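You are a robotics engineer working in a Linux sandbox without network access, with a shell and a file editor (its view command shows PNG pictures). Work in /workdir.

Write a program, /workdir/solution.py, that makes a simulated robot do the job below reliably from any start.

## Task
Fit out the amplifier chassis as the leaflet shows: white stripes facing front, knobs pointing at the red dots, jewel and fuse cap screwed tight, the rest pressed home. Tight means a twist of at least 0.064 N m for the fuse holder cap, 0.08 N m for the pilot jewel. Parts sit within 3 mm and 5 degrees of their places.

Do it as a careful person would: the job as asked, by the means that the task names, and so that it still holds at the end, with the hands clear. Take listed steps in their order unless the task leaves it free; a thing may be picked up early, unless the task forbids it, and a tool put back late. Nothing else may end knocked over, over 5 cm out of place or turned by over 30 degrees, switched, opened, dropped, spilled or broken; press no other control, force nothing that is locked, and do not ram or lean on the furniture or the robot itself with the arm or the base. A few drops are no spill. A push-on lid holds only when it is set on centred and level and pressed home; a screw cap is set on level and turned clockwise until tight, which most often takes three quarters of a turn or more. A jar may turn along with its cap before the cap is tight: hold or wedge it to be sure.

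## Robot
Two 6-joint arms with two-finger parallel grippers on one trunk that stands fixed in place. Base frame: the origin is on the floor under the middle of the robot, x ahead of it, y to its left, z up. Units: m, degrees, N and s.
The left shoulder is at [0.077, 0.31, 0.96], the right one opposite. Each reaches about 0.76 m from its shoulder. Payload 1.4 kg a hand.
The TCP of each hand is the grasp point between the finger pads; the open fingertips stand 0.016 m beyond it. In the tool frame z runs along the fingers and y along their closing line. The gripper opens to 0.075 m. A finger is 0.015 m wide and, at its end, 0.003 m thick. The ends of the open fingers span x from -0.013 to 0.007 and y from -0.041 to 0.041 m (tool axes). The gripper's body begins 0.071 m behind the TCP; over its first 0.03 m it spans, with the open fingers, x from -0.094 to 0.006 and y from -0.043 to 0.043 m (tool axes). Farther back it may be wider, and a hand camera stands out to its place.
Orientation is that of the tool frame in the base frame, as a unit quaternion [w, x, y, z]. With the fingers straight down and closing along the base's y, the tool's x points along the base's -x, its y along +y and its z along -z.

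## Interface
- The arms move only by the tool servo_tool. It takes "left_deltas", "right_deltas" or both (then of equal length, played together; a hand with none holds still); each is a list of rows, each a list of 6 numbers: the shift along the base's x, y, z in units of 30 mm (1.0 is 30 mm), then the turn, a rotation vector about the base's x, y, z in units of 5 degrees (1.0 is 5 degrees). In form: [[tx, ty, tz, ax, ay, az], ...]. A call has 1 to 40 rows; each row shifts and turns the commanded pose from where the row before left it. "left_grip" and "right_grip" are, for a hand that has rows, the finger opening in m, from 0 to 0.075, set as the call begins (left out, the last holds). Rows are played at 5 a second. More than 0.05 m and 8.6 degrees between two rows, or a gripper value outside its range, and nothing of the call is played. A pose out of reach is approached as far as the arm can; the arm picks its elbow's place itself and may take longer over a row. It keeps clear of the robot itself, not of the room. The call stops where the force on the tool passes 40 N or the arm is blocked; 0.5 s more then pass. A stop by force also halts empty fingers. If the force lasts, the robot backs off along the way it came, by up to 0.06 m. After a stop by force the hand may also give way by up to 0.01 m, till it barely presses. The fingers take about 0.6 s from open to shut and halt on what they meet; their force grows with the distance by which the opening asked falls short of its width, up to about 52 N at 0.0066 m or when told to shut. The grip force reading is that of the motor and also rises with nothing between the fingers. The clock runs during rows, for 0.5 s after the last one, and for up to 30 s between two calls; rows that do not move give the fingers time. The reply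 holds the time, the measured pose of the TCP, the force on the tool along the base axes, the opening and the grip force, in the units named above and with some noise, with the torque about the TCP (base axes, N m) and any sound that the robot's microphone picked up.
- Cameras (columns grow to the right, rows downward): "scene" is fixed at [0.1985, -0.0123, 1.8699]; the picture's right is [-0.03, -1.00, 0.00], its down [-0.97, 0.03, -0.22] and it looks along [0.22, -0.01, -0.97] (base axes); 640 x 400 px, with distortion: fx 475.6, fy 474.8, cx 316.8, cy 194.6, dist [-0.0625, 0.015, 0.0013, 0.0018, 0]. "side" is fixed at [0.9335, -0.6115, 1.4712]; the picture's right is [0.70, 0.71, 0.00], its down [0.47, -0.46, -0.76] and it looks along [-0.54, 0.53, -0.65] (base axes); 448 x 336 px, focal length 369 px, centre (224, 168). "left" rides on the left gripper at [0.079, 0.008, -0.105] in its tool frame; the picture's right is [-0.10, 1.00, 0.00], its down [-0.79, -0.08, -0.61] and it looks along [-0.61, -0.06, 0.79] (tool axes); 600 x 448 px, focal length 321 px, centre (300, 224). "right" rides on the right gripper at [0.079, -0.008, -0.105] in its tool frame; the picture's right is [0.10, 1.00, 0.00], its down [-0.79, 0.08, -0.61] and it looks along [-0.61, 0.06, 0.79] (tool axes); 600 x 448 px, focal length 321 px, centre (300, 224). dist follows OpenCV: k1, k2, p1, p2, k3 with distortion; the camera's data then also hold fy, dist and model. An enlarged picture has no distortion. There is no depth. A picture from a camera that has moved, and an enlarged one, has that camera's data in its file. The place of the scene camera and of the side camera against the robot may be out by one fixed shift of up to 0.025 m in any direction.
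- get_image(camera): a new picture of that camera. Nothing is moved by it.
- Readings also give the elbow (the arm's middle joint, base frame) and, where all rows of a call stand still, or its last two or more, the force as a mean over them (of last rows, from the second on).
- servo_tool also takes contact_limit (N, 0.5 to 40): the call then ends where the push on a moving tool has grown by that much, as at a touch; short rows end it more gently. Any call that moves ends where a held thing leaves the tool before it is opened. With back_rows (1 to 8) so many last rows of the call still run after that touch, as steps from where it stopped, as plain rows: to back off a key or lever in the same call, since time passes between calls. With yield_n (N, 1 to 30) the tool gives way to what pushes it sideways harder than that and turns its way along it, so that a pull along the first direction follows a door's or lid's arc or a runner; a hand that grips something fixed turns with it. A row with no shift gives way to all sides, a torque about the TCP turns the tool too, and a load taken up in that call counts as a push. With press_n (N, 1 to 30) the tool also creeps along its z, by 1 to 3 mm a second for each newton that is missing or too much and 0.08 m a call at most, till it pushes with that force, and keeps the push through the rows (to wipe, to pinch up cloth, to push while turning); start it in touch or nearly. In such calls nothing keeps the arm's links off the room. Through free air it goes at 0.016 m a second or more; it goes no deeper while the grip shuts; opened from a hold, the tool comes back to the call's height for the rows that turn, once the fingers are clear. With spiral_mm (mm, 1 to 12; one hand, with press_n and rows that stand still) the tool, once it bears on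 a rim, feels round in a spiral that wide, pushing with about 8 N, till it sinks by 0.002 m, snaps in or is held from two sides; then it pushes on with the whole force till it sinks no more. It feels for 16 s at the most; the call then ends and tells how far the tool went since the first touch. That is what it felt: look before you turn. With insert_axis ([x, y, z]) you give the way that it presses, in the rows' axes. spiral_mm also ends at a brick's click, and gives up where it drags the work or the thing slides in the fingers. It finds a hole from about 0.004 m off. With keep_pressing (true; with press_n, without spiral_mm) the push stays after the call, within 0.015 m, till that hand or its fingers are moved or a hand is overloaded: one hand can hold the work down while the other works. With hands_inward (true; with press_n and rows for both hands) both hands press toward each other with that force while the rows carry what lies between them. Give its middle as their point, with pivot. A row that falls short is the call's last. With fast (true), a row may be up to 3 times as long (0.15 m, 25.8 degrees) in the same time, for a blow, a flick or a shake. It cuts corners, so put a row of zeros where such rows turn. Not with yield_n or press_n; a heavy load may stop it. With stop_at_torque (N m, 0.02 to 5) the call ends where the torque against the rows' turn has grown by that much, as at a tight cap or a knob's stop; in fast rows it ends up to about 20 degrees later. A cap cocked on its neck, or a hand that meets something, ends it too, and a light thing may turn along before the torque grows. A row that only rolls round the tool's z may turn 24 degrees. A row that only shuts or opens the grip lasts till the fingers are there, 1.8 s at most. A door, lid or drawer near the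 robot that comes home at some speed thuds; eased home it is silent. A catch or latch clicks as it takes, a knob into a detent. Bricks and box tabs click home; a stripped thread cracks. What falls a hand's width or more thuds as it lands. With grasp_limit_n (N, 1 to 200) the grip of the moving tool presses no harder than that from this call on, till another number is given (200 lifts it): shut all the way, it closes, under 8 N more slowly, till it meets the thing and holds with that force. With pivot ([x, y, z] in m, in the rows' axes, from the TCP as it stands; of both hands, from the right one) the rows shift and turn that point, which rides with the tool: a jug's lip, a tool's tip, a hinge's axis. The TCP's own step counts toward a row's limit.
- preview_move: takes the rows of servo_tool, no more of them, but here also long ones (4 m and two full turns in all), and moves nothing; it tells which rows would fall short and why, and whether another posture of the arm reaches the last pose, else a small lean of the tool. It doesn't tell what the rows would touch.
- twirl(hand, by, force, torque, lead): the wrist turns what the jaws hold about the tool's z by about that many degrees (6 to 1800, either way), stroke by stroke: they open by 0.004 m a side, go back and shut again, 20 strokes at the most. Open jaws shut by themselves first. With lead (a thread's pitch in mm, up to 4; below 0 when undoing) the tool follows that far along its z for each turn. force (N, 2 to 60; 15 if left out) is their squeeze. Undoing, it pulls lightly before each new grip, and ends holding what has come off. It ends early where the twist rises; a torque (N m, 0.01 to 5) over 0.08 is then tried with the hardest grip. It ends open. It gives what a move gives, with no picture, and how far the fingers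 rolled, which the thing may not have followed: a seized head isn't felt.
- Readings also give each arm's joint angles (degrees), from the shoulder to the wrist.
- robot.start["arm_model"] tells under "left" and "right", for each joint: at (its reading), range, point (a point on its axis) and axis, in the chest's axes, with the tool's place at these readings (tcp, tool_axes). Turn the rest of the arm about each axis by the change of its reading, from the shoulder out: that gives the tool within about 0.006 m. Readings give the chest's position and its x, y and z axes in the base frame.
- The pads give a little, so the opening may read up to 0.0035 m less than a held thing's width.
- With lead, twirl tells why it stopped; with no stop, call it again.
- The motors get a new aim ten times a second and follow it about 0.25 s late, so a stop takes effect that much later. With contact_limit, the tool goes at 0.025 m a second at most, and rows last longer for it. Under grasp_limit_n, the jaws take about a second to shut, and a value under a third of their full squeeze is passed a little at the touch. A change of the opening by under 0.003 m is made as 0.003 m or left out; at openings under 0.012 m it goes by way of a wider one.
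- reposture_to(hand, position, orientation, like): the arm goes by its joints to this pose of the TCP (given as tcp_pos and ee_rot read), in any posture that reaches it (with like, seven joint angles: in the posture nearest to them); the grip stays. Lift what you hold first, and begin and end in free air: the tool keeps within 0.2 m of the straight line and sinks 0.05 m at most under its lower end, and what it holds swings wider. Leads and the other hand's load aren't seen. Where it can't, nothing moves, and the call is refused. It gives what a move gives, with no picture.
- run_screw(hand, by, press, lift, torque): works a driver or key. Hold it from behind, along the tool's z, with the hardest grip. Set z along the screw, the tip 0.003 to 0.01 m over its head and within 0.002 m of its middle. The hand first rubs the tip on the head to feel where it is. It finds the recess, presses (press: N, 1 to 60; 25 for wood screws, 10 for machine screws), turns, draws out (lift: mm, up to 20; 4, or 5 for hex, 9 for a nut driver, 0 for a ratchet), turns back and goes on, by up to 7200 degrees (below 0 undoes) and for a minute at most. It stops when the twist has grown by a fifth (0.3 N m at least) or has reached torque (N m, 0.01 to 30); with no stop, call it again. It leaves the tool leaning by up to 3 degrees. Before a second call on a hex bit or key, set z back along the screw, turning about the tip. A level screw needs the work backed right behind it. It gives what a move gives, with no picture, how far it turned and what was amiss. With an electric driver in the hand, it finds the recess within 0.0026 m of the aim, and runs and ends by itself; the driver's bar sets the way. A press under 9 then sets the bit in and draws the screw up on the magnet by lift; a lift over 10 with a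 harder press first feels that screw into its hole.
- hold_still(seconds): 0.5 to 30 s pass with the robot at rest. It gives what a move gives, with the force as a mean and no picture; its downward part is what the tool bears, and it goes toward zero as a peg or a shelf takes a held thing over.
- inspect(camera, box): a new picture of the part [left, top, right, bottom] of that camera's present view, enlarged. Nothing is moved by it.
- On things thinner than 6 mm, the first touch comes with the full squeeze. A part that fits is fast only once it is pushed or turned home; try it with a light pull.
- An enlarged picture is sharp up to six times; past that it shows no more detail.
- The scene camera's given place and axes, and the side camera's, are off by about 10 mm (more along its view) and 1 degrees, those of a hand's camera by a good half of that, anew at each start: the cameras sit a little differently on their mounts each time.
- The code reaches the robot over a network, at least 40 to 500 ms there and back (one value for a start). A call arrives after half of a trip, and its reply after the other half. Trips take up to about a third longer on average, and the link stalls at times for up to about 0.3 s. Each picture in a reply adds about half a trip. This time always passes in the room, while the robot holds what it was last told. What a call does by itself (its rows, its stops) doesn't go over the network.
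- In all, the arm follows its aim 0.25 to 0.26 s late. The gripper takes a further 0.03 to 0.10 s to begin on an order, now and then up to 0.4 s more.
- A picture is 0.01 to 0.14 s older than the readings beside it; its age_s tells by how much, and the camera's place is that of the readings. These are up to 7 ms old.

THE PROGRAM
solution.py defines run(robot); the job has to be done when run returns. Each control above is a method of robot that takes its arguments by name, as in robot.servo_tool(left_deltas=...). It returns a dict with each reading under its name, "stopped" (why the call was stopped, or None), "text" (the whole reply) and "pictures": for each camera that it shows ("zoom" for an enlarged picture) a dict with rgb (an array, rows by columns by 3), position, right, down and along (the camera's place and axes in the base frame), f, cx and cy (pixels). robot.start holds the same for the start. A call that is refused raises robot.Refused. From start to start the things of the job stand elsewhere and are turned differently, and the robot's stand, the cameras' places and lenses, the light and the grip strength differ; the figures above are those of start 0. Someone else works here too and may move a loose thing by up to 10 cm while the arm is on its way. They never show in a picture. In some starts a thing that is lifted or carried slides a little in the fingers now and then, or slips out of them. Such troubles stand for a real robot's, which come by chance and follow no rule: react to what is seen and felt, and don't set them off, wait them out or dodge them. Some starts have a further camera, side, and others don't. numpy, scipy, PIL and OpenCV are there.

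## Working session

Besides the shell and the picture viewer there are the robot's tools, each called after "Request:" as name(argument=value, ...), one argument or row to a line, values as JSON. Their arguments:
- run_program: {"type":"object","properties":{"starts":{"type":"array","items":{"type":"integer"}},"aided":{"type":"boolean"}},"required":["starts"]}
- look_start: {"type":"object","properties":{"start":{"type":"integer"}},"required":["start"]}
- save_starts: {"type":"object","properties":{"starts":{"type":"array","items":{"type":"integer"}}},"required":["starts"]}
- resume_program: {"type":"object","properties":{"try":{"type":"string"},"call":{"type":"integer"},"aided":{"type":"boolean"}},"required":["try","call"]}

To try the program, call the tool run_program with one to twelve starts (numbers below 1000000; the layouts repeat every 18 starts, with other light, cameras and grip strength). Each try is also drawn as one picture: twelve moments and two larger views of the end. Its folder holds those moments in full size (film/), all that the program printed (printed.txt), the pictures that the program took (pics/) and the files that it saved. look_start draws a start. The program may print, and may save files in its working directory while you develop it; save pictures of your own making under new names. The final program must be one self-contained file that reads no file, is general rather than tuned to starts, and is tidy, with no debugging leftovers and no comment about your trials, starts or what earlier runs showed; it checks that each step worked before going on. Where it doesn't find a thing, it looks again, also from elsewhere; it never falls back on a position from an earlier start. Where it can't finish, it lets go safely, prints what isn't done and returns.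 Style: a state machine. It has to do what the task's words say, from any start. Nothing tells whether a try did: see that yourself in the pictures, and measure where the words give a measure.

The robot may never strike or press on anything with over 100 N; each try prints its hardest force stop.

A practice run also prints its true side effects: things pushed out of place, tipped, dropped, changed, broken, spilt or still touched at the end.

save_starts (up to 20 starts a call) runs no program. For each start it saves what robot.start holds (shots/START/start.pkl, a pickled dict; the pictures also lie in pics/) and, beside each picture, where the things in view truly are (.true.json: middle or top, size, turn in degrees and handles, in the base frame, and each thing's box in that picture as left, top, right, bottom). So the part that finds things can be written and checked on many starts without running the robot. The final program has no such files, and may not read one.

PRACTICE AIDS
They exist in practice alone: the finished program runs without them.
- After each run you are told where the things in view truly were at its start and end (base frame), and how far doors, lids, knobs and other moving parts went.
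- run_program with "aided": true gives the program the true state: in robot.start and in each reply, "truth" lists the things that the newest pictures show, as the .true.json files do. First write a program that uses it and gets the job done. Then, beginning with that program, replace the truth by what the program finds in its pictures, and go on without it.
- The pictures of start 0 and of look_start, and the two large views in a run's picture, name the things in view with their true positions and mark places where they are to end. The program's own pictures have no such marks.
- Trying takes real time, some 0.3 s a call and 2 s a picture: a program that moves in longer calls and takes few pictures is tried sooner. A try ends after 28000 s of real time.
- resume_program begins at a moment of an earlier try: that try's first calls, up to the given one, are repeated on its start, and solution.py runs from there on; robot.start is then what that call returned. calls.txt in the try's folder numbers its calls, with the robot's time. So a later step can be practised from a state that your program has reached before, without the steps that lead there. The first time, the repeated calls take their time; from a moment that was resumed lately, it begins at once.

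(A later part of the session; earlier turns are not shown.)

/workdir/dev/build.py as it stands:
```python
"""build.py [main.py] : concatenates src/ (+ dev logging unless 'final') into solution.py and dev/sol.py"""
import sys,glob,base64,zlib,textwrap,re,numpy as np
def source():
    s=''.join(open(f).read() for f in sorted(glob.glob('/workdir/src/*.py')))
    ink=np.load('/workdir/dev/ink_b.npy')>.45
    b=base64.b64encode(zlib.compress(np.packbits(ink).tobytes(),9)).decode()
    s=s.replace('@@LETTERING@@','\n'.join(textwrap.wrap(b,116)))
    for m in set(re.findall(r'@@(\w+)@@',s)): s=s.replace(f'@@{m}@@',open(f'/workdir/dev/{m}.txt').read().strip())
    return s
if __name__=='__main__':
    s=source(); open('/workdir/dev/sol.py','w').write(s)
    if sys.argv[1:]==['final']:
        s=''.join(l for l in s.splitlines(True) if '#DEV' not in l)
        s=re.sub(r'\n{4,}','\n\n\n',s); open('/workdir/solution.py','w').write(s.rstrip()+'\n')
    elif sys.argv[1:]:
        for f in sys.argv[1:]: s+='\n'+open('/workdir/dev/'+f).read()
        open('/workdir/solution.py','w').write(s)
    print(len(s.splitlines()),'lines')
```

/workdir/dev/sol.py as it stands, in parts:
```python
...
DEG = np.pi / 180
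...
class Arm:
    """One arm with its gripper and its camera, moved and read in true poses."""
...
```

Request:
run_program(
  starts=[160,161,162,163,164,165,166,167,168,169,170,171],
  aided=true,
)

```text
start 160: the program ran to its end; ended at 1832 s after 1225 calls; force stops 0; side effects: none; picture: runs/042_start160/film.png
truly, at the start (base frame, m): mains fuse middle [0.463, -0.195, 0.761], turned -90.0 degrees; rectifier tube middle [0.576, 0.489, 0.758], turned 22.0 degrees; power tube middle [0.707, 0.327, 0.755], turned 37.0 degrees; power tube middle [0.499, 0.308, 0.791], turned -90.0 degrees; preamp tube middle [0.439, 0.468, 0.75], turned 71.0 degrees; preamp tube middle [0.382, 0.468, 0.75], turned 55.0 degrees; preamp tube middle [0.409, 0.293, 0.779], turned -90.0 degrees; tube shield middle [0.682, -0.266, 0.754], turned 114.0 degrees; tube shield middle [0.593, -0.222, 0.77], turned 4.0 degrees; tube shield middle [0.579, -0.333, 0.769], turned 130.0 degrees; can capacitor middle [0.499, 0.398, 0.786], turned -90.0 degrees; pilot bulb middle [0.463, -0.275, 0.76], turned -90.0 degrees; fuse holder cap middle [0.403, -0.215, 0.766], turned -90.0 degrees; pilot jewel middle [0.403, -0.3, 0.772], turned -90.0 degrees; pointer knob middle [0.525, -0.195, 0.765], turned -90.0 degrees; pointer knob middle [0.525, -0.255, 0.765], turned -90.0 degrees
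truly, at the end (base frame, m): rectifier tube middle [0.645, 0.1, 0.854], turned -91.0 degrees; power tube middle [0.645, -0.024, 0.844], turned -89.0 degrees; power tube middle [0.645, 0.038, 0.844], turned -89.0 degrees; preamp tube middle [0.583, -0.056, 0.829], turned -114.0 degrees; preamp tube middle [0.583, 0.007, 0.829], turned 166.0 degrees; preamp tube middle [0.583, 0.07, 0.829], turned -169.0 degrees; tube shield middle [0.583, -0.056, 0.83], turned 162.0 degrees; tube shield middle [0.583, 0.07, 0.83], turned 159.0 degrees; tube shield middle [0.583, 0.007, 0.83], turned 180.0 degrees; can capacitor middle [0.573, 0.175, 0.839], turned -91.0 degrees; fuse holder cap middle [0.517, 0.2, 0.812], turned -36.0 degrees; pilot jewel middle [0.523, 0.125, 0.818], turned 4.0 degrees; pointer knob middle [0.525, -0.024, 0.81], turned -91.0 degrees; pointer knob middle [0.525, 0.038, 0.81], turned -91.0 degrees; pointer knob middle [0.525, -0.086, 0.81], turned -90.0 degrees
The chassis is fitted out.

start 161: the program ran to its end; ended at 1970 s after 1296 calls; force stops 1, the hardest at 40 N; side effects: none; picture: runs/042_start161/film.png
truly, at the start (base frame, m): mains fuse middle [0.462, -0.296, 0.761], turned -94.0 degrees; rectifier tube middle [0.6, 0.386, 0.758], turned -25.0 degrees; power tube middle [0.666, 0.196, 0.756], turned 80.0 degrees; power tube middle [0.503, 0.21, 0.791], turned -90.0 degrees; preamp tube middle [0.496, 0.363, 0.75], turned 166.0 degrees; preamp tube middle [0.332, 0.187, 0.75], turned 168.0 degrees; preamp tube middle [0.375, 0.372, 0.75], turned 93.0 degrees; tube shield middle [0.678, -0.265, 0.754], turned -140.0 degrees; tube shield middle [0.572, -0.326, 0.77], turned -96.0 degrees; tube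 shield middle [0.384, -0.559, 0.754], turned -108.0 degrees; can capacitor middle [0.503, 0.3, 0.786], turned -90.0 degrees; pilot bulb middle [0.456, -0.376, 0.76], turned -94.0 degrees; fuse holder cap middle [0.382, -0.312, 0.766], turned 124.0 degrees; pilot jewel middle [0.395, -0.397, 0.772], turned -94.0 degrees; pointer knob middle [0.524, -0.3, 0.765], turned -94.0 degrees; pointer knob middle [0.52, -0.36, 0.765], turned -94.0 degrees
truly, at the end (base frame, m): rectifier tube middle [0.645, 0.0, 0.854], turned -90.0 degrees; power tube middle [0.645, -0.124, 0.844], turned -90.0 degrees; power tube middle [0.645, -0.062, 0.844], turned -91.0 degrees; preamp tube middle [0.583, -0.156, 0.829], turned -155.0 degrees; preamp tube middle [0.583, -0.03, 0.829], turned 154.0 degrees; preamp tube middle [0.583, -0.093, 0.829], turned -86.0 degrees; tube shield middle [0.583, -0.156, 0.83], turned 179.0 degrees; tube shield middle [0.583, -0.093, 0.83], turned 125.0 degrees; tube shield middle [0.583, -0.03, 0.831], turned 60.0 degrees; can capacitor middle [0.573, 0.075, 0.839], turned -90.0 degrees; fuse holder cap middle [0.517, 0.1, 0.812], turned 111.0 degrees; pilot jewel middle [0.523, 0.025, 0.818], turned 1.0 degrees; pointer knob middle [0.525, -0.062, 0.81], turned -91.0 degrees; pointer knob middle [0.525, -0.124, 0.81], turned -92.0 degrees; pointer knob middle [0.525, -0.186, 0.81], turned -90.0 degrees
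The chassis is fitted out.

start 162: the program ran to its end; ended at 1967 s after 1314 calls; force stops 0; side effects: none; picture: runs/042_start162/film.png
truly, at the start (base frame, m): mains fuse middle [0.463, -0.195, 0.761], turned -90.0 degrees; rectifier tube middle [0.415, 0.473, 0.758], turned -171.0 degrees; power tube middle [0.681, 0.33, 0.755], turned -14.0 degrees; power tube middle [0.503, 0.31, 0.791], turned -90.0 degrees; preamp tube middle [0.413, 0.415, 0.779], turned -90.0 degrees; preamp tube middle [0.339, 0.452, 0.75], turned 62.0 degrees; preamp tube middle [0.636, 0.457, 0.75], turned 100.0 degrees; tube shield middle [0.597, -0.23, 0.77], turned -65.0 degrees; tube shield middle [0.695, -0.286, 0.754], turned 127.0 degrees; tube shield middle [0.472, -0.409, 0.754], turned 22.0 degrees; can capacitor middle [0.503, 0.4, 0.786], turned -90.0 degrees; pilot bulb middle [0.463, -0.275, 0.76], turned -90.0 degrees; fuse holder cap middle [0.388, -0.233, 0.766], turned 76.0 degrees; pilot jewel middle [0.403, -0.3, 0.772], turned -90.0 degrees; pointer knob middle [0.525, -0.195, 0.765], turned -90.0 degrees; pointer knob middle [0.525, -0.255, 0.765], turned -90.0 degrees
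truly, at the end (base frame, m): rectifier tube middle [0.645, 0.1, 0.854], turned -90.0 degrees; power tube middle [0.645, -0.024, 0.844], turned -89.0 degrees; power tube middle [0.645, 0.038, 0.844], turned -89.0 degrees; preamp tube middle [0.583, 0.07, 0.829], turned -169.0 degrees; preamp tube middle [0.583, 0.007, 0.829], turned 179.0 degrees; preamp tube middle [0.583, -0.056, 0.829], turned -143.0 degrees; tube shield middle [0.583, 0.07, 0.83], turned 126.0 degrees; tube shield middle [0.583, 0.007, 0.83], turned 168.0 degrees; tube shield middle [0.583, -0.056, 0.83], turned 57.0 degrees; can capacitor middle [0.573, 0.175, 0.839], turned -90.0 degrees; fuse holder cap middle [0.517, 0.2, 0.812], turned 133.0 degrees; pilot jewel middle [0.523, 0.125, 0.818], turned -104.0 degrees; pointer knob middle [0.526, -0.024, 0.81], turned -91.0 degrees; pointer knob middle [0.526, 0.038, 0.81], turned -91.0 degrees; pointer knob middle [0.526, -0.086, 0.81], turned -90.0 degrees
The chassis is fitted out.

start 163: the program ran to its end; ended at 2219 s after 1189 calls; force stops 0; side effects: none; picture: runs/042_start163/film.png
truly, at the start (base frame, m): mains fuse middle [0.463, -0.245, 0.761], turned -90.0 degrees; rectifier tube middle [0.611, 0.492, 0.759], turned -83.0 degrees; power tube middle [0.687, 0.291, 0.755], turned 169.0 degrees; power tube middle [0.503, 0.26, 0.791], turned -90.0 degrees; preamp tube middle [0.336, 0.335, 0.75], turned -102.0 degrees; preamp tube middle [0.486, 0.441, 0.75], turned 138.0 degrees; preamp tube middle [0.442, 0.44, 0.75], turned 171.0 degrees; tube shield middle [0.685, -0.276, 0.754], turned -159.0 degrees; tube shield middle [0.615, -0.224, 0.769], turned 2.0 degrees; tube shield middle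 [0.582, -0.418, 0.754], turned 9.0 degrees; can capacitor middle [0.503, 0.35, 0.786], turned -90.0 degrees; pilot bulb middle [0.463, -0.325, 0.76], turned -90.0 degrees; fuse holder cap middle [0.422, -0.263, 0.766], turned -90.0 degrees; pilot jewel middle [0.406, -0.334, 0.767], turned 64.0 degrees; pointer knob middle [0.525, -0.245, 0.765], turned -90.0 degrees; pointer knob middle [0.525, -0.305, 0.765], turned -90.0 degrees
truly, at the end (base frame, m): rectifier tube middle [0.645, 0.05, 0.854], turned -90.0 degrees; power tube middle [0.645, -0.074, 0.844], turned -91.0 degrees; power tube middle [0.645, -0.012, 0.844], turned -90.0 degrees; preamp tube middle [0.583, -0.106, 0.829], turned 130.0 degrees; preamp tube middle [0.583, -0.043, 0.829], turned 147.0 degrees; preamp tube middle [0.583, 0.02, 0.829], turned -175.0 degrees; tube shield middle [0.583, -0.106, 0.831], turned -135.0 degrees; tube shield middle [0.583, 0.02, 0.83], turned 159.0 degrees; tube shield middle [0.583, -0.043, 0.83], turned -175.0 degrees; can capacitor middle [0.573, 0.125, 0.839], turned -89.0 degrees; fuse holder cap middle [0.517, 0.15, 0.812], turned -7.0 degrees; pilot jewel middle [0.523, 0.075, 0.818], turned 180.0 degrees; pointer knob middle [0.525, -0.074, 0.81], turned -91.0 degrees; pointer knob middle [0.525, -0.012, 0.81], turned -90.0 degrees; pointer knob middle [0.525, -0.136, 0.81], turned -91.0 degrees
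The chassis is fitted out.

start 164: the program ran to its end; ended at 1976 s after 1156 calls; force stops 0; side effects: none; picture: runs/042_start164/film.png
truly, at the start (base frame, m): mains fuse middle [0.459, -0.296, 0.761], turned -94.0 degrees; rectifier tube middle [0.561, 0.368, 0.794], turned 51.0 degrees; power tube middle [0.672, 0.161, 0.755], turned -107.0 degrees; power tube middle [0.503, 0.21, 0.791], turned -90.0 degrees; preamp tube middle [0.427, 0.388, 0.75], turned 134.0 degrees; preamp tube middle [0.488, 0.373, 0.75], turned -176.0 degrees; preamp tube middle [0.638, 0.373, 0.75], turned 11.0 degrees; tube shield middle [0.685, -0.347, 0.753], turned -1.0 degrees; tube shield middle [0.629, -0.366, 0.765], turned -38.0 degrees; tube shield middle [0.542, -0.525, 0.754], turned 45.0 degrees; can capacitor middle [0.503, 0.3, 0.786], turned -90.0 degrees; pilot bulb middle [0.453, -0.376, 0.76], turned -94.0 degrees; fuse holder cap middle [0.397, -0.312, 0.766], turned -94.0 degrees; pilot jewel middle [0.389, -0.412, 0.767], turned 118.0 degrees; pointer knob middle [0.521, -0.3, 0.765], turned -94.0 degrees; pointer knob middle [0.517, -0.36, 0.765], turned -94.0 degrees
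truly, at the end (base frame, m): rectifier tube middle [0.645, 0.0, 0.854], turned -89.0 degrees; power tube middle [0.645, -0.124, 0.844], turned -89.0 degrees; power tube middle [0.645, -0.062, 0.844], turned -90.0 degrees; preamp tube middle [0.583, -0.03, 0.829], turned 147.0 degrees; preamp tube middle [0.583, -0.156, 0.829], turned -145.0 degrees; preamp tube middle [0.583, -0.093, 0.829], turned -34.0 degrees; tube shield middle [0.583, -0.156, 0.83], turned 134.0 degrees; tube shield middle [0.583, -0.093, 0.83], turned -152.0 degrees; tube shield middle [0.583, -0.03, 0.83], turned 119.0 degrees; can capacitor middle [0.573, 0.075, 0.84], turned -90.0 degrees; fuse holder cap middle [0.517, 0.1, 0.812], turned -65.0 degrees; pilot jewel middle [0.523, 0.025, 0.818], turned -167.0 degrees; pointer knob middle [0.525, -0.062, 0.81], turned -91.0 degrees; pointer knob middle [0.525, -0.124, 0.81], turned -90.0 degrees; pointer knob middle [0.525, -0.186, 0.81], turned -91.0 degrees
The chassis is fitted out.

start 165: the program ran to its end; ended at 2316 s after 1235 calls; force stops 0; side effects: none; picture: runs/042_start165/film.png
truly, at the start (base frame, m): mains fuse middle [0.463, -0.095, 0.761], turned -90.0 degrees; rectifier tube middle [0.512, 0.578, 0.758], turned 173.0 degrees; power tube middle [0.694, 0.427, 0.755], turned -90.0 degrees; power tube middle [0.503, 0.41, 0.791], turned -90.0 degrees; preamp tube middle [0.336, 0.547, 0.75], turned -123.0 degrees; preamp tube middle [0.413, 0.455, 0.779], turned -90.0 degrees; preamp tube middle [0.339, 0.383, 0.75], turned -90.0 degrees; tube shield middle [0.62, -0.046, 0.753], turned 93.0 degrees; tube shield middle [0.605, -0.133, 0.769], turned 90.0 degrees; tube shield middle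 [0.635, -0.215, 0.769], turned -59.0 degrees; can capacitor middle [0.503, 0.5, 0.786], turned -90.0 degrees; pilot bulb middle [0.463, -0.175, 0.76], turned -90.0 degrees; fuse holder cap middle [0.387, -0.115, 0.766], turned -67.0 degrees; pilot jewel middle [0.405, -0.185, 0.767], turned -107.0 degrees; pointer knob middle [0.525, -0.095, 0.765], turned -90.0 degrees; pointer knob middle [0.525, -0.155, 0.765], turned -90.0 degrees
truly, at the end (base frame, m): rectifier tube middle [0.645, 0.2, 0.854], turned -90.0 degrees; power tube middle [0.645, 0.076, 0.844], turned -90.0 degrees; power tube middle [0.645, 0.138, 0.844], turned -90.0 degrees; preamp tube middle [0.583, 0.107, 0.829], turned -126.0 degrees; preamp tube middle [0.583, 0.17, 0.829], turned -148.0 degrees; preamp tube middle [0.583, 0.044, 0.829], turned -156.0 degrees; tube shield middle [0.583, 0.044, 0.83], turned -24.0 degrees; tube shield middle [0.583, 0.17, 0.83], turned -123.0 degrees; tube shield middle [0.583, 0.107, 0.83], turned 144.0 degrees; can capacitor middle [0.573, 0.275, 0.839], turned -90.0 degrees; fuse holder cap middle [0.517, 0.3, 0.812], turned -74.0 degrees; pilot jewel middle [0.523, 0.225, 0.818], turned 134.0 degrees; pointer knob middle [0.525, 0.014, 0.81], turned -91.0 degrees; pointer knob middle [0.525, 0.138, 0.81], turned -91.0 degrees; pointer knob middle [0.525, 0.076, 0.81], turned -91.0 degrees
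The chassis is fitted out.

start 166: the program ran to its end; ended at 1954 s after 1190 calls; force stops 0; side effects: none; picture: runs/042_start166/film.png
truly, at the start (base frame, m): mains fuse middle [0.463, -0.195, 0.761], turned -90.0 degrees; rectifier tube middle [0.583, 0.4, 0.801], turned -90.0 degrees; power tube middle [0.68, 0.327, 0.755], turned 169.0 degrees; power tube middle [0.503, 0.31, 0.791], turned -90.0 degrees; preamp tube middle [0.356, 0.486, 0.75], turned 130.0 degrees; preamp tube middle [0.412, 0.468, 0.75], turned 61.0 degrees; preamp tube middle [0.643, 0.446, 0.75], turned -1.0 degrees; tube shield middle [0.677, -0.228, 0.754], turned 63.0 degrees; tube shield middle [0.596, -0.167, 0.769], turned -131.0 degrees; tube shield middle [0.346, -0.366, 0.754], turned -178.0 degrees; can capacitor middle [0.503, 0.4, 0.786], turned -90.0 degrees; pilot bulb middle [0.463, -0.275, 0.76], turned -90.0 degrees; fuse holder cap middle [0.403, -0.215, 0.766], turned -90.0 degrees; pilot jewel middle [0.403, -0.3, 0.772], turned -90.0 degrees; pointer knob middle [0.525, -0.195, 0.765], turned -90.0 degrees; pointer knob middle [0.525, -0.255, 0.765], turned -90.0 degrees
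truly, at the end (base frame, m): rectifier tube middle [0.645, 0.1, 0.854], turned -89.0 degrees; power tube middle [0.645, -0.024, 0.844], turned -90.0 degrees; power tube middle [0.645, 0.038, 0.844], turned -89.0 degrees; preamp tube middle [0.583, 0.07, 0.829], turned 162.0 degrees; preamp tube middle [0.583, 0.007, 0.829], turned 145.0 degrees; preamp tube middle [0.583, -0.056, 0.829], turned -146.0 degrees; tube shield middle [0.583, -0.055, 0.83], turned -173.0 degrees; tube shield middle [0.583, 0.007, 0.83], turned 139.0 degrees; tube shield middle [0.583, 0.07, 0.83], turned 173.0 degrees; can capacitor middle [0.572, 0.175, 0.839], turned -91.0 degrees; pilot bulb middle [0.523, 0.125, 0.812], turned -10.0 degrees; fuse holder cap middle [0.517, 0.2, 0.812], turned -35.0 degrees; pilot jewel middle [0.523, 0.125, 0.818], turned -107.0 degrees; pointer knob middle [0.525, -0.086, 0.81], turned -91.0 degrees; pointer knob middle [0.525, -0.024, 0.81], turned -91.0 degrees; pointer knob middle [0.525, 0.038, 0.81], turned -91.0 degrees
The chassis is fitted out.

start 167: the program ran to its end; ended at 1738 s after 1130 calls; force stops 0; side effects: none; picture: runs/042_start167/film.png
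truly, at the start (base frame, m): mains fuse middle [0.463, -0.195, 0.761], turned -90.0 degrees; rectifier tube middle [0.583, 0.4, 0.801], turned -90.0 degrees; power tube middle [0.583, 0.31, 0.791], turned -90.0 degrees; power tube middle [0.503, 0.31, 0.791], turned -90.0 degrees; preamp tube middle [0.575, 0.479, 0.75], turned 130.0 degrees; preamp tube middle [0.332, 0.346, 0.75], turned -91.0 degrees; preamp tube middle [0.447, 0.478, 0.75], turned 139.0 degrees; tube shield middle [0.652, -0.201, 0.762], turned 74.0 degrees; tube shield middle [0.585, -0.228, 0.77], turned -68.0 degrees; tube shield middle [0.601, -0.384, 0.754], turned 1.0 degrees; can capacitor middle [0.503, 0.4, 0.786], turned -90.0 degrees; pilot bulb middle [0.463, -0.275, 0.76], turned -90.0 degrees; fuse holder cap middle [0.422, -0.205, 0.766], turned 18.0 degrees; pilot jewel middle [0.403, -0.3, 0.772], turned -90.0 degrees; pointer knob middle [0.525, -0.195, 0.765], turned -90.0 degrees; pointer knob middle [0.513, -0.262, 0.765], turned 127.0 degrees
truly, at the end (base frame, m): rectifier tube middle [0.645, 0.1, 0.854], turned -90.0 degrees; power tube middle [0.645, -0.024, 0.844], turned -90.0 degrees; power tube middle [0.645, 0.038, 0.844], turned -90.0 degrees; preamp tube middle [0.583, -0.056, 0.829], turned -164.0 degrees; preamp tube middle [0.583, 0.07, 0.829], turned 157.0 degrees; preamp tube middle [0.583, 0.007, 0.829], turned -74.0 degrees; tube shield middle [0.583, 0.07, 0.83], turned -132.0 degrees; tube shield middle [0.583, 0.007, 0.83], turned 132.0 degrees; tube shield middle [0.583, -0.056, 0.83], turned -175.0 degrees; can capacitor middle [0.573, 0.175, 0.839], turned -90.0 degrees; fuse holder cap middle [0.517, 0.2, 0.812], turned 64.0 degrees;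 pilot jewel middle [0.523, 0.125, 0.818], turned 14.0 degrees; pointer knob middle [0.525, -0.024, 0.81], turned -91.0 degrees; pointer knob middle [0.525, -0.086, 0.81], turned -91.0 degrees; pointer knob middle [0.525, 0.038, 0.81], turned -91.0 degrees
The chassis is fitted out.

start 168: the program ran to its end; ended at 2080 s after 1185 calls; force stops 0; side effects: none; picture: runs/042_start168/film.png
truly, at the start (base frame, m): mains fuse middle [0.463, -0.145, 0.761], turned -90.0 degrees; rectifier tube middle [0.585, 0.529, 0.758], turned 179.0 degrees; power tube middle [0.682, 0.386, 0.755], turned 87.0 degrees; power tube middle [0.489, 0.357, 0.791], turned -91.0 degrees; preamp tube middle [0.398, 0.511, 0.75], turned -4.0 degrees; preamp tube middle [0.482, 0.516, 0.75], turned 147.0 degrees; preamp tube middle [0.32, 0.346, 0.75], turned 162.0 degrees; tube shield middle [0.636, -0.146, 0.766], turned -1.0 degrees; tube shield middle [0.585, -0.219, 0.77], turned -141.0 degrees; tube shield middle [0.499, -0.32, 0.754], turned 178.0 degrees; can capacitor middle [0.491, 0.447, 0.786], turned -91.0 degrees; pilot bulb middle [0.463, -0.225, 0.76], turned -90.0 degrees; fuse holder cap middle [0.403, -0.165, 0.766], turned -90.0 degrees; pilot jewel middle [0.403, -0.25, 0.772], turned -90.0 degrees; pointer knob middle [0.529, -0.158, 0.765], turned -31.0 degrees; pointer knob middle [0.525, -0.205, 0.765], turned -90.0 degrees
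truly, at the end (base frame, m): mains fuse middle [0.463, -0.145, 0.761], turned -90.0 degrees; rectifier tube middle [0.645, 0.15, 0.854], turned -89.0 degrees; power tube middle [0.645, 0.026, 0.844], turned -90.0 degrees; power tube middle [0.645, 0.088, 0.844], turned -89.0 degrees; preamp tube middle [0.583, -0.006, 0.829], turned -164.0 degrees; preamp tube middle [0.583, 0.12, 0.829], turned -131.0 degrees; preamp tube middle [0.583, 0.057, 0.829], turned -174.0 degrees; tube shield middle [0.773, -0.135, 0.754], turned -77.0 degrees; tube shield middle [0.583, 0.12, 0.83], turned 104.0 degrees; tube shield middle [0.583, 0.057, 0.83], turned 172.0 degrees; can capacitor middle [0.491, 0.447, 0.786], turned -91.0 degrees; pilot bulb middle [0.463, -0.225, 0.76], turned -90.0 degrees; fuse holder cap middle [0.403, -0.165, 0.766], turned -90.0 degrees; pilot jewel middle [0.403, -0.25, 0.772], turned -90.0 degrees; pointer knob middle [0.529, -0.158, 0.765], turned -31.0 degrees; pointer knob middle [0.525, -0.205, 0.765], turned -90.0 degrees
Not done: tube shield, pilot bulb, mains fuse, can capacitor, pilot jewel, fuse holder cap, pointer knob, pointer knob, pointer knob

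start 169: the program ran to its end; ended at 2236 s after 1194 calls; force stops 0; side effects: none; picture: runs/042_start169/film.png
truly, at the start (base frame, m): mains fuse middle [0.446, -0.205, 0.761], turned -88.0 degrees; rectifier tube middle [0.547, 0.485, 0.758], turned 176.0 degrees; power tube middle [0.674, 0.332, 0.755], turned 146.0 degrees; power tube middle [0.486, 0.305, 0.791], turned -88.0 degrees; preamp tube middle [0.4, 0.483, 0.75], turned 27.0 degrees; preamp tube middle [0.395, 0.347, 0.779], turned -88.0 degrees; preamp tube middle [0.397, 0.287, 0.779], turned -88.0 degrees; tube shield middle [0.668, -0.202, 0.753], turned 171.0 degrees; tube shield middle [0.626, -0.176, 0.763], turned 63.0 degrees; tube shield middle [0.557, -0.452, 0.754], turned -57.0 degrees; can capacitor middle [0.483, 0.395, 0.786], turned -88.0 degrees; pilot bulb middle [0.45, -0.285, 0.76], turned -88.0 degrees; fuse holder cap middle [0.398, -0.213, 0.766], turned 160.0 degrees; pilot jewel middle [0.391, -0.312, 0.772], turned -88.0 degrees; pointer knob middle [0.509, -0.202, 0.765], turned -88.0 degrees; pointer knob middle [0.496, -0.249, 0.765], turned 60.0 degrees
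truly, at the end (base frame, m): rectifier tube middle [0.645, 0.1, 0.854], turned -90.0 degrees; power tube middle [0.645, -0.024, 0.844], turned -90.0 degrees; power tube middle [0.645, 0.038, 0.844], turned -90.0 degrees; preamp tube middle [0.583, -0.056, 0.829], turned -177.0 degrees; preamp tube middle [0.583, 0.007, 0.829], turned -72.0 degrees; preamp tube middle [0.583, 0.07, 0.829], turned -37.0 degrees; tube shield middle [0.583, -0.056, 0.83], turned -122.0 degrees; tube shield middle [0.583, 0.007, 0.83], turned 34.0 degrees; tube shield middle [0.583, 0.07, 0.83], turned -150.0 degrees; can capacitor middle [0.573, 0.175, 0.839], turned -90.0 degrees; pilot bulb middle [0.523, 0.125, 0.812], turned -7.0 degrees; fuse holder cap middle [0.517, 0.2, 0.812], turned -143.0 degrees; pilot jewel middle [0.523, 0.125, 0.818], turned 17.0 degrees; pointer knob middle [0.525, -0.024, 0.81], turned -91.0 degrees; pointer knob middle [0.525, -0.086, 0.81], turned -90.0 degrees; pointer knob middle [0.525, 0.038, 0.81], turned -91.0 degrees
The chassis is fitted out.

start 170: the program ran to its end; ended at 1965 s after 1187 calls; force stops 0; side effects: none; picture: runs/042_start170/film.png
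truly, at the start (base frame, m): mains fuse middle [0.463, -0.192, 0.761], turned -90.0 degrees; rectifier tube middle [0.583, 0.4, 0.801], turned -90.0 degrees; power tube middle [0.669, 0.333, 0.755], turned -36.0 degrees; power tube middle [0.503, 0.31, 0.791], turned -90.0 degrees; preamp tube middle [0.591, 0.485, 0.75], turned 127.0 degrees; preamp tube middle [0.373, 0.465, 0.75], turned 104.0 degrees; preamp tube middle [0.538, 0.488, 0.75], turned -162.0 degrees; tube shield middle [0.62, -0.206, 0.769], turned 129.0 degrees; tube shield middle [0.675, -0.247, 0.754], turned 23.0 degrees; tube shield middle [0.515, -0.412, 0.754], turned 60.0 degrees; can capacitor middle [0.503, 0.4, 0.786], turned -90.0 degrees; pilot bulb middle [0.462, -0.272, 0.76], turned -90.0 degrees; fuse holder cap middle [0.402, -0.212, 0.766], turned -90.0 degrees; pilot jewel middle [0.402, -0.297, 0.772], turned -90.0 degrees; pointer knob middle [0.525, -0.193, 0.765], turned -90.0 degrees; pointer knob middle [0.525, -0.253, 0.765], turned -90.0 degrees
truly, at the end (base frame, m): rectifier tube middle [0.645, 0.1, 0.854], turned -90.0 degrees; power tube middle [0.645, -0.024, 0.844], turned -90.0 degrees; power tube middle [0.645, 0.038, 0.844], turned -89.0 degrees; preamp tube middle [0.583, -0.056, 0.829], turned 171.0 degrees; preamp tube middle [0.583, 0.07, 0.829], turned 129.0 degrees; preamp tube middle [0.583, 0.007, 0.829], turned -148.0 degrees; tube shield middle [0.583, 0.07, 0.83], turned -174.0 degrees; tube shield middle [0.583, -0.056, 0.83], turned 149.0 degrees; tube shield middle [0.583, 0.007, 0.83], turned 29.0 degrees; can capacitor middle [0.573, 0.175, 0.839], turned -93.0 degrees; fuse holder cap middle [0.517, 0.2, 0.812], turned -36.0 degrees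; pilot jewel middle [0.523, 0.125, 0.818], turned -93.0 degrees; pointer knob middle [0.525, -0.086, 0.81], turned -90.0 degrees; pointer knob middle [0.525, -0.024, 0.81], turned -90.0 degrees; pointer knob middle [0.525, 0.038, 0.81], turned -90.0 degrees
The chassis is fitted out.

start 171: the program ran to its end; ended at 1574 s after 656 calls; force stops 0; side effects: ta power0 on the floor; picture: runs/042_start171/film.png
truly, at the start (base frame, m): mains fuse middle [0.463, -0.245, 0.761], turned -90.0 degrees; rectifier tube middle [0.531, 0.471, 0.758], turned 164.0 degrees; power tube middle [0.656, 0.306, 0.756], turned 114.0 degrees; power tube middle [0.503, 0.26, 0.791], turned -90.0 degrees; preamp tube middle [0.543, 0.408, 0.75], turned 88.0 degrees; preamp tube middle [0.377, 0.435, 0.75], turned 26.0 degrees; preamp tube middle [0.586, 0.43, 0.75], turned 94.0 degrees; tube shield middle [0.673, -0.212, 0.754], turned -174.0 degrees; tube shield middle [0.67, -0.302, 0.754], turned -115.0 degrees; tube shield middle [0.368, -0.431, 0.754], turned -56.0 degrees; can capacitor middle [0.503, 0.35, 0.786], turned -90.0 degrees; pilot bulb middle [0.463, -0.325, 0.76], turned -90.0 degrees; fuse holder cap middle [0.42, -0.248, 0.766], turned 5.0 degrees; pilot jewel middle [0.427, -0.333, 0.767], turned -45.0 degrees; pointer knob middle [0.525, -0.245, 0.765], turned -90.0 degrees; pointer knob middle [0.525, -0.305, 0.765], turned -90.0 degrees
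truly, at the end (base frame, m): rectifier tube middle [0.645, 0.05, 0.854], turned -90.0 degrees; power tube middle [0.371, 0.501, 0.016], turned 98.0 degrees; power tube middle [0.645, -0.012, 0.844], turned -90.0 degrees; preamp tube middle [0.543, 0.408, 0.75], turned 88.0 degrees; preamp tube middle [0.377, 0.435, 0.75], turned 26.0 degrees; preamp tube middle [0.586, 0.43, 0.75], turned 94.0 degrees; tube shield middle [0.673, -0.212, 0.754], turned -174.0 degrees; tube shield middle [0.67, -0.302, 0.754], turned -115.0 degrees; tube shield middle [0.368, -0.431, 0.754], turned -56.0 degrees; can capacitor middle [0.503, 0.35, 0.786], turned -90.0 degrees; pilot bulb middle [0.463, -0.325, 0.76], turned -90.0 degrees; fuse holder cap middle [0.42, -0.248, 0.766], turned 5.0 degrees; pilot jewel middle [0.427, -0.333, 0.767], turned -45.0 degrees; pointer knob middle [0.525, -0.245, 0.765], turned -90.0 degrees; pointer knob middle [0.525, -0.305, 0.765], turned -90.0 degrees; pointer knob middle [0.525, -0.365, 0.765], turned -90.0 degrees
Not done: power tube, preamp tube, preamp tube, preamp tube, tube shield, tube shield, tube shield, pilot bulb, mains fuse, can capacitor, pilot jewel, fuse holder cap, pointer knob, pointer knob, pointer knob
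```

```bash
cd /workdir/runs; for d in 042_*; do echo "$d snaps $(grep -c 'heard: snap' $d/trace.txt) other: $(grep '>>>' $d/trace.txt | grep -v "\['heard: snap'\]" | cut -c8-50 | tr '\n' ' ' | cut -c1-150)"; awk '/^== /{s=$0} /^!!/{print "     ", substr(s,4,32), substr($0,1,110)}' $d/trace.txt | head -6; done
```

```text
042_start160 snaps 14 other: 
      seat power tube #269 t=388 !! Trouble the part can't go in as it is held #274 
042_start161 snaps 14 other: # 571 ['heard: pop'] 
042_start162 snaps 14 other: 
042_start163 snaps 14 other: # 707 ['heard: pop'] 
042_start164 snaps 14 other: 
042_start165 snaps 14 other: 
      pick rectifier tube #96 t=206 !! Stopped stopped in row 3 (left hand): the held thing left the tool; the commanded pose is now the measured 
      pick pointer knob #1086 t=2026 !! Trouble something is in the hand's way #1090 
042_start166 snaps 14 other: 
042_start167 snaps 14 other: 
042_start168 snaps 8 other: 
      fasten rectifier tube #152 t=229 !! Trouble the fingers missed the part #159 
042_start169 snaps 14 other: 
042_start170 snaps 14 other: 
042_start171 snaps 2 other: # 263 ['heard: thud'] 
```

```bash
cd /workdir/runs && awk '/^== choose power tube/{k=1} k' 042_start171/trace.txt | grep -v "approach\|bearings\|vantage\|drift" | awk '/^== look_around/{n++} n<1' | tail -32 | cut -c1-210
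```

```text
== survey power tube #262 t=444
   >>> # 263 ['heard: thud']
  gone can capacitor e0.27 c0.83 s1.00
  gone tube shield e0.36 c0.68 s1.00
  gone tube shield e0.34 c0.70 s1.00
  gone tube shield e0.27 c0.62 s1.00
  gone pilot jewel e0.34 c0.70 s1.00
  gone pointer knob e0.26 c0.92 s1.00
  gone pointer knob e0.24 c0.90 s1.00
  gone pointer knob e0.23 c0.89 s1.00
  gone fuse holder cap e0.49 c0.91 s1.00
  gone preamp tube e0.32 c0.56 s1.00
  gone preamp tube e0.33 c0.43 s1.00
  gone preamp tube e0.35 c0.49 s0.89
  gone pilot bulb e0.60 c0.99 s0.90
  gone mains fuse e0.43 c0.38 s0.81
  search power tube none
  search can capacitor [-82.  349.9 -12. ] ax [0. 0. 1.] e0.27 c0.83 s1.00 ERR [ 0.  -0.1  0. ] tilt 0/0 yaw -90.0
  search tube shield [-216.7 -430.2  -43.6] ax [-0.82 -0.57 -0.03] e0.33 c0.68 s1.00 ERR [0.3 0.8 0.4] tilt 92/90 yaw -56.0
  search tube shield [  84.9 -302.4  -44.5] ax [-0.41 -0.91 -0.  ] e0.34 c0.70 s1.00 ERR [-0.1 -0.4 -0.5] tilt 90/90 yaw -115.0
  search tube shield [  88.  -212.1  -44.1] ax [-0.99 -0.11 -0.01] e0.27 c0.61 s1.00 ERR [ 0.  -0.1 -0.1] tilt 91/90 yaw -174.0
  search pilot jewel [-158.  -333.4  -30.2] ax [ 0.89  0.45 -0.1 ] e0.36 c0.74 s1.00 ERR [ 0.  -0.4  0.8] tilt 96/95 yaw -45.0
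  search pointer knob [ -61.7 -245.2  -33. ] ax [0. 0. 1.] e0.26 c0.92 s1.00 ERR [-1.7 -0.2  0. ] tilt 0/0 yaw -90.0
  search pointer knob [ -61.7 -305.6  -33. ] ax [0. 0. 1.] e0.24 c0.90 s1.00 ERR [-1.7 -0.6  0. ] tilt 0/0 yaw -90.0
  search pointer knob [ -62.4 -365.9  -33. ] ax [0. 0. 1.] e0.23 c0.89 s1.00 ERR [ -2.4 -60.9   0. ] tilt 0/0 yaw -90.0
  search fuse holder cap [-164.8 -248.1  -32. ] ax [0. 0. 1.] e0.49 c0.91 s1.00 ERR [ 0.2 -0.1  0. ] tilt 0/0 yaw 5.0
  search preamp tube [  1.  429.6 -47.6] ax [-0.07  1.    0.  ] e0.32 c0.57 s1.00 ERR [-0.  -0.4  0.4] tilt 90/90 yaw 94.0
  search preamp tube [-208.3  434.9  -47.5] ax [0.9  0.44 0.  ] e0.33 c0.42 s1.00 ERR [-0.3 -0.1  0.5] tilt 90/90 yaw 26.0
  search preamp tube [-41.9 408.  -47.1] ax [-1.   -0.01  0.02] e0.37 c0.49 s0.89 ERR [0.1 0.  0.9] tilt 89/90 yaw 88.0
  search pilot bulb [-122.4 -325.3  -38. ] ax [0. 0. 1.] e0.60 c0.99 s0.90 ERR [-0.4 -0.3  0. ] tilt 0/0 yaw -90.0
  search mains fuse [-122.5 -245.4  -37. ] ax [0. 0. 1.] e0.43 c0.38 s0.81 ERR [-0.5 -0.4  0. ] tilt 0/0 yaw -90.0
== choose power tube #271 t=453
```

```bash
cd /workdir/runs && awk '/^== survey power tube #262/{exit} {print}' 042_start171/trace.txt | grep -v "bearings\|vantage\|drift" | tail -24 | cut -c1-210; echo ----; grep -v "bearings\|vantage\|drift\|  gone\|  search" 042_start168/trace.txt | awk '/^== look_around/{exit} {print}' | tail -24 | cut -c1-210
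```

```text
== choose power tube #234 t=393
plan power tube [ 71. 306. -42.] left slant 56 tool [-5.  0. 26.] roll 0.17 start 0.69 total 3.78 via [-210.    0.  -42.] [-0.9  0.5  0. ]
== pick power tube #234 t=393
  refit power tube [ 71.  306.4 -42.4] ax [-0.4   0.92 -0.03] e0.27 c0.68 s1.00 moved [ 0.3  0.3 -0.5] 1d ERR [ 0.   0.4 -0.4] tilt 92/92 yaw 114.0
  seen power tube [ 70.5 307.4 -41.9] ax [-0.4   0.92 -0.01] e0.26 c0.65 s1.00 moved [-0.5  1.   0.5] 2d ERR [-0.5  1.4  0.1] tilt 91/92 yaw 114.0
    approach 36 off [ 1.6  2.5  4.3 -0.2 -0.4  0.2]
    approach 23 off [-2.5 -0.5 -0.5  0.3  0.1 -0. ]
    approach 11 off [ 0.6 -0.5 -1.2  0.1  0.  -0.1]
    approach 0 off [-0.5  0.6 -0.4  0.  -0.  -0.2]
  grip 31.0 of 31.6 off [-1.7  0.4 -2.  -0.   0.2 -0.1]
== put_down power tube #242 t=413
    approach 20 off [ 1.2  1.2  1.5  0.1  0.4 -0.2]
    approach 11 off [-0.5 -0.4 -0.6 -0.1 -0.2  0.1]
    approach 4 off [-0.4 -0.4  0.4 -0.1 -0.2  0.1]
    approach 0 off [-1.1 -0.1  0.2 -0.   0.   0. ]
    approach -2 off [-0.3 -0.9  2.2 -0.3 -0.2 -0. ]
== survey power tube #250 t=425
== choose power tube #259 t=431
  refit power tube [-209.1   -0.6  -42.2] ax [-0.85  0.53 -0.02] e0.27 c0.68 s1.00 moved [ 0.9 -0.6 -0.2] 2d ERR [-0.1  0.4 -0.2] tilt 91/92 yaw 81.0
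  seen power tube [-209.    -0.5  -42.9] ax [-0.85  0.52 -0.02] e0.28 c0.68 s1.00 moved [ 0.2  0.1 -0.7] 1d ERR [ 0.   0.5 -0.9] tilt 91/92 yaw 81.0
plan power tube [-209.   -1.  -42.] right slant 56 tool [-5.  0. 51.] roll 0.00 start 0.18 total 0.90 direct
== pick power tube #260 t=431
  refit power tube [-208.7   -1.4  -40.9] ax [-0.84  0.54 -0.08] e0.15 c-0.02 s1.00 moved [ 0.4 -0.8  1.3] 4d ERR [-268.7   10.6  -86.9] tilt 95/0 yaw -90.0
  seen power tube [-208.8   -1.1  -41. ] ax [-0.84  0.54 -0.08] e0.00 c-0.68 s1.00 moved [-0.   0.2 -0.2] 0d ERR [-268.8   10.9  -87. ] tilt 95/0 yaw -90.0
----
    pressed z 8.3
  shove 26 lean [ 0.2  -0.05] give [ 0.4  9.9  5.6 11.3  0.6  0.3] room 27
    pressed z 7.2
  shove 31 lean [ 0.2  -0.15] give [-0.7 11.7  6.4 11.6 -2.3 -0.6] room 27
    pressed z 7.3
  shove 36 lean [ 0.2  -0.15] give [-0.8 13.6  7.4 13.5 -2.7 -0.7] room 28
   >>> # 747 ['heard: snap']
    pressed z 1.2
== tick_off tube shield #749 t=988
== survey tube shield #749 t=988
== choose tube shield #762 t=999
plan tube shield [  52. -246.  -33.] right slant 130 tool [-8.  0.  6.] roll 0.58 start 2.61 total 6.19 via [-210.  -50.  -45.] [0.5 0.9 0. ]
== pick tube shield #762 t=999
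  bead 0.0
  refit tube shield [  58.2 -246.   -26.1] ax [-0.63 -0.26  0.73] e0.13 c0.22 s1.00 moved [6.  0.4 6.5] 158d ERR [-61.8 -10.   17.9] tilt 43/90 yaw -110.0
  seen tube shield [  58.  -246.1  -25.9] ax [-0.63 -0.26  0.73] e0.23 c0.12 s1.00 moved [-0.2 -0.1  0.2] 0d ERR [-62.  -10.1  18.1] tilt 43/90 yaw -110.0
== choose tube shield #764 t=1008
plan tube shield [  58. -246.  -26.] right slant 42 tool [-1.  0. 53.] roll -0.67 start 1.91 total 2.39 direct
== pick tube shield #764 t=1008
  bead -0.2
  refit tube shield [  58.8 -245.7  -26.2] ax [-0.64 -0.26  0.73] e0.11 c0.02 s1.00 moved [ 0.6  0.3 -0.1] 0d ERR [-129.2  -10.7   17.8] tilt 43/90 yaw -77.0
  seen tube shield [  58.9 -244.8  -26.1] ax [-0.63 -0.26  0.73] e0.03 c-0.01 s0.98 moved [0.1 0.9 0. ] 0d ERR [-129.1   -9.8   17.9] tilt 43/90 yaw -77.0
== survey tube shield #766 t=1014
== choose tube shield #777 t=1022
```

```bash
cd /workdir && cat dev/mont.py | head -20; ls runs/042_start171/pics | grep png | awk -F_ '$1>=250 && $1<=272' | tr '\n' ' '; ls runs/042_start171/map* | tr '\n' ' ' | cut -c1-400; echo; ls runs/042_start168/pics | grep png | awk -F_ '$1>=755 && $1<=780' | tr '\n' ' '; ls runs/042_start168/map7* ; sed -n '258,272p' runs/042_start171/calls.txt | tr '\n' ';'; sed -n '760,768p' runs/042_start168/calls.txt | tr '\n' ';'; ls runs/042_start171/film runs/042_start168/film | tr '\n' ' '
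```

```text
import sys,cv2,glob,numpy as np
def mont(ims,cols,w=None,out='/workdir/dev/v/a.png',labels=None):
    w=w or ims[0].shape[1]
    o=[]
    for i,im in enumerate(ims):
        im=cv2.resize(im,(w,int(im.shape[0]*w/im.shape[1])),interpolation=cv2.INTER_AREA if im.shape[1]>w else cv2.INTER_CUBIC)
        if im.ndim==2: im=cv2.cvtColor(im,cv2.COLOR_GRAY2BGR)
        if labels: cv2.putText(im,str(labels[i]),(4,16),0,0.5,(0,255,255),1,cv2.LINE_AA)
        o.append(im)
    h=max(i.shape[0] for i in o); o=[np.pad(i,((0,h-i.shape[0]),(0,0),(0,0))) for i in o]
    while len(o)%cols: o.append(np.zeros_like(o[0]))
    cv2.imwrite(out,np.vstack([np.hstack(o[i:i+cols]) for i in range(0,len(o),cols)]))
if __name__=='__main__':
    d=glob.glob(f'/workdir/runs/{sys.argv[1]}*')[0]; cols=int(sys.argv[2]); w=int(sys.argv[3])
    fs=[sorted(glob.glob(f'{d}/pics/{int(n):03d}_*.png'))[0] for n in sys.argv[4:]]
    mont([cv2.imread(f)[::-1,::-1].copy() for f in fs],cols,w,labels=[f.split('/')[-1][:-4] for f in fs])
251_zoom.png 258_zoom.png 259_zoom.png 263_zoom.png 264_zoom.png 265_zoom.png 266_zoom.png 267_zoom.png 268_zoom.png 269_zoom.png 271_zoom.png runs/042_start171/map271.jpg runs/042_start171/map57.jpg runs/042_start171/map85.jpg 

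755_zoom.png 769_zoom.png 770_zoom.png 772_zoom.png 773_zoom.png runs/042_start168/map777.jpg
258 433.9 s inspect;259 434.3 s inspect;260 436.0 s inspect;261 443.8 s servo_tool;262 444.1 s inspect;263 451.9 s servo_tool;264 452.9 s reposture_to;265 453.2 s inspect;266 453.6 s inspect;267 454.0 s inspect;268 454.4 s inspect;269 454.8 s inspect;270 455.3 s inspect;271 455.7 s inspect;272 492.0 s servo_tool;760 999.8 s inspect;761 999.9 s inspect;762 1000.0 s inspect;763 1007.9 s servo_tool;764 1008.0 s inspect;765 1013.9 s servo_tool;766 1014.0 s inspect;767 1021.1 s servo_tool;768 1021.8 s reposture_to;runs/042_start168/film: 00_0s.png 01_55s.png 02_137s.png 03_220s.png 04_341s.png 05_523s.png 06_724s.png 07_944s.png 08_1167s.png 09_1439s.png 10_1779s.png 11_2080s.png  runs/042_start171/film: 00_0s.png 01_45s.png 02_94s.png 03_167s.png 04_239s.png 05_334s.png 06_550s.png 07_759s.png 08_940s.png 09_1109s.png 10_1370s.png 11_1574s.png 
```

```bash
cd /workdir && cat > solution.py <<'EOF'
import numpy as np, cv2, os
def run(robot):
    name = "power tube" if "171" in os.getcwd() else "tube shield"
    for i in range(8):
        r = robot.get_image(camera="scene")
        if i in (0, 3):
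            cv2.imwrite(f"probe{i}.png", r["pictures"]["scene"]["rgb"][..., ::-1])
        print(round(r.get("t", 0), 1), [(t["centre"], t["yaw"], t["tilt"]) for t in r.get("truth", []) if t["name"] == name and t["centre"][2] < .8])
        robot.hold_still(seconds=.5)
EOF
```

```text
(no output)
```

Request:
resume_program(
  try="042_start171",
  call=261,
  aided=true,
)

```text
start 171: the program ran to its end; ended at 458 s after 16 calls; force stops 0; side effects: ta power0 on the floor; picture: runs/043_start171/film.png
truly, at the start (base frame, m): mains fuse middle [0.463, -0.245, 0.761], turned -90.0 degrees; rectifier tube middle [0.531, 0.471, 0.758], turned 164.0 degrees; power tube middle [0.656, 0.306, 0.756], turned 114.0 degrees; power tube middle [0.503, 0.26, 0.791], turned -90.0 degrees; preamp tube middle [0.543, 0.408, 0.75], turned 88.0 degrees; preamp tube middle [0.377, 0.435, 0.75], turned 26.0 degrees; preamp tube middle [0.586, 0.43, 0.75], turned 94.0 degrees; tube shield middle [0.673, -0.212, 0.754], turned -174.0 degrees; tube shield middle [0.67, -0.302, 0.754], turned -115.0 degrees; tube shield middle [0.368, -0.431, 0.754], turned -56.0 degrees; can capacitor middle [0.503, 0.35, 0.786], turned -90.0 degrees; pilot bulb middle [0.463, -0.325, 0.76], turned -90.0 degrees; fuse holder cap middle [0.42, -0.248, 0.766], turned 5.0 degrees; pilot jewel middle [0.427, -0.333, 0.767], turned -45.0 degrees; pointer knob middle [0.525, -0.245, 0.765], turned -90.0 degrees; pointer knob middle [0.525, -0.305, 0.765], turned -90.0 degrees
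truly, at the end (base frame, m): rectifier tube middle [0.645, 0.05, 0.854], turned -90.0 degrees; power tube middle [0.371, 0.501, 0.016], turned 98.0 degrees; power tube middle [0.645, -0.012, 0.844], turned -90.0 degrees; preamp tube middle [0.543, 0.408, 0.75], turned 88.0 degrees; preamp tube middle [0.377, 0.435, 0.75], turned 26.0 degrees; preamp tube middle [0.586, 0.43, 0.75], turned 94.0 degrees; tube shield middle [0.673, -0.212, 0.754], turned -174.0 degrees; tube shield middle [0.67, -0.302, 0.754], turned -115.0 degrees; tube shield middle [0.368, -0.431, 0.754], turned -56.0 degrees; can capacitor middle [0.503, 0.35, 0.786], turned -90.0 degrees; pilot bulb middle [0.463, -0.325, 0.76], turned -90.0 degrees; fuse holder cap middle [0.42, -0.248, 0.766], turned 5.0 degrees; pilot jewel middle [0.427, -0.333, 0.767], turned -45.0 degrees; pointer knob middle [0.525, -0.245, 0.765], turned -90.0 degrees; pointer knob middle [0.525, -0.305, 0.765], turned -90.0 degrees; pointer knob middle [0.525, -0.365, 0.765], turned -90.0 degrees
0 [([0.225, 0.064, 0.235], -131.0, 31)]
0 [([0.352, 0.315, 0.016], 71.0, 92)]
0 [([0.374, 0.47, 0.016], -89.0, 92)]
0 [([0.371, 0.501, 0.016], 98.0, 92)]
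0 [([0.371, 0.501, 0.016], 98.0, 92)]
0 [([0.371, 0.501, 0.016], 98.0, 92)]
0 [([0.371, 0.501, 0.016], 98.0, 92)]
0 [([0.371, 0.501, 0.016], 98.0, 92)]
```

```bash
cd /workdir && ls runs/043_start171/film | tr '\n' ' '; python3 - <<'EOF'
import cv2,glob,numpy as np
d='/workdir/runs/043_start171/'
a=cv2.imread(d+'probe0.png'); a=cv2.resize(a[120:400,120:520],None,fx=2,fy=2,interpolation=cv2.INTER_CUBIC)
b=cv2.imread(sorted(glob.glob(d+'film/*'))[-1]); print(b.shape); b=cv2.resize(b,(int(b.shape[1]*560/b.shape[0]),560))
cv2.imwrite('/workdir/dev/v/a.png',np.hstack([a,b]))
EOF
```

```text
00_0s.png 01_30s.png 02_58s.png 03_88s.png 04_142s.png 05_179s.png 06_226s.png 07_282s.png 08_352s.png 09_444s.png 10_451s.png 11_458s.png (400, 640, 3)
```

View /workdir/dev/v/a.png

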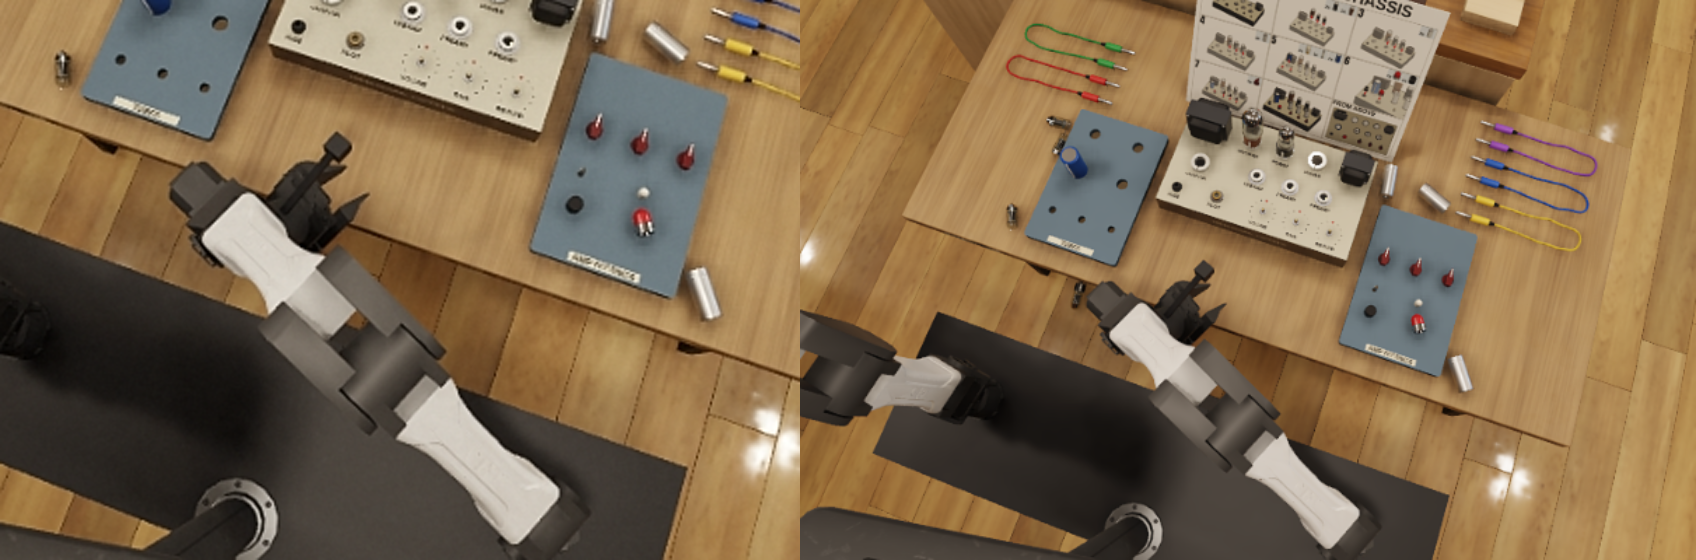

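```bash
cd /workdir && cat > dev/pr0.py <<'EOF'
def run(robot):
    arm = Arm(robot, "right")
    print((arm.q / DEG).round(1).tolist(), arm.width)
EOF
python3 dev/build.py pr0.py
```

```text
2592 lines
```

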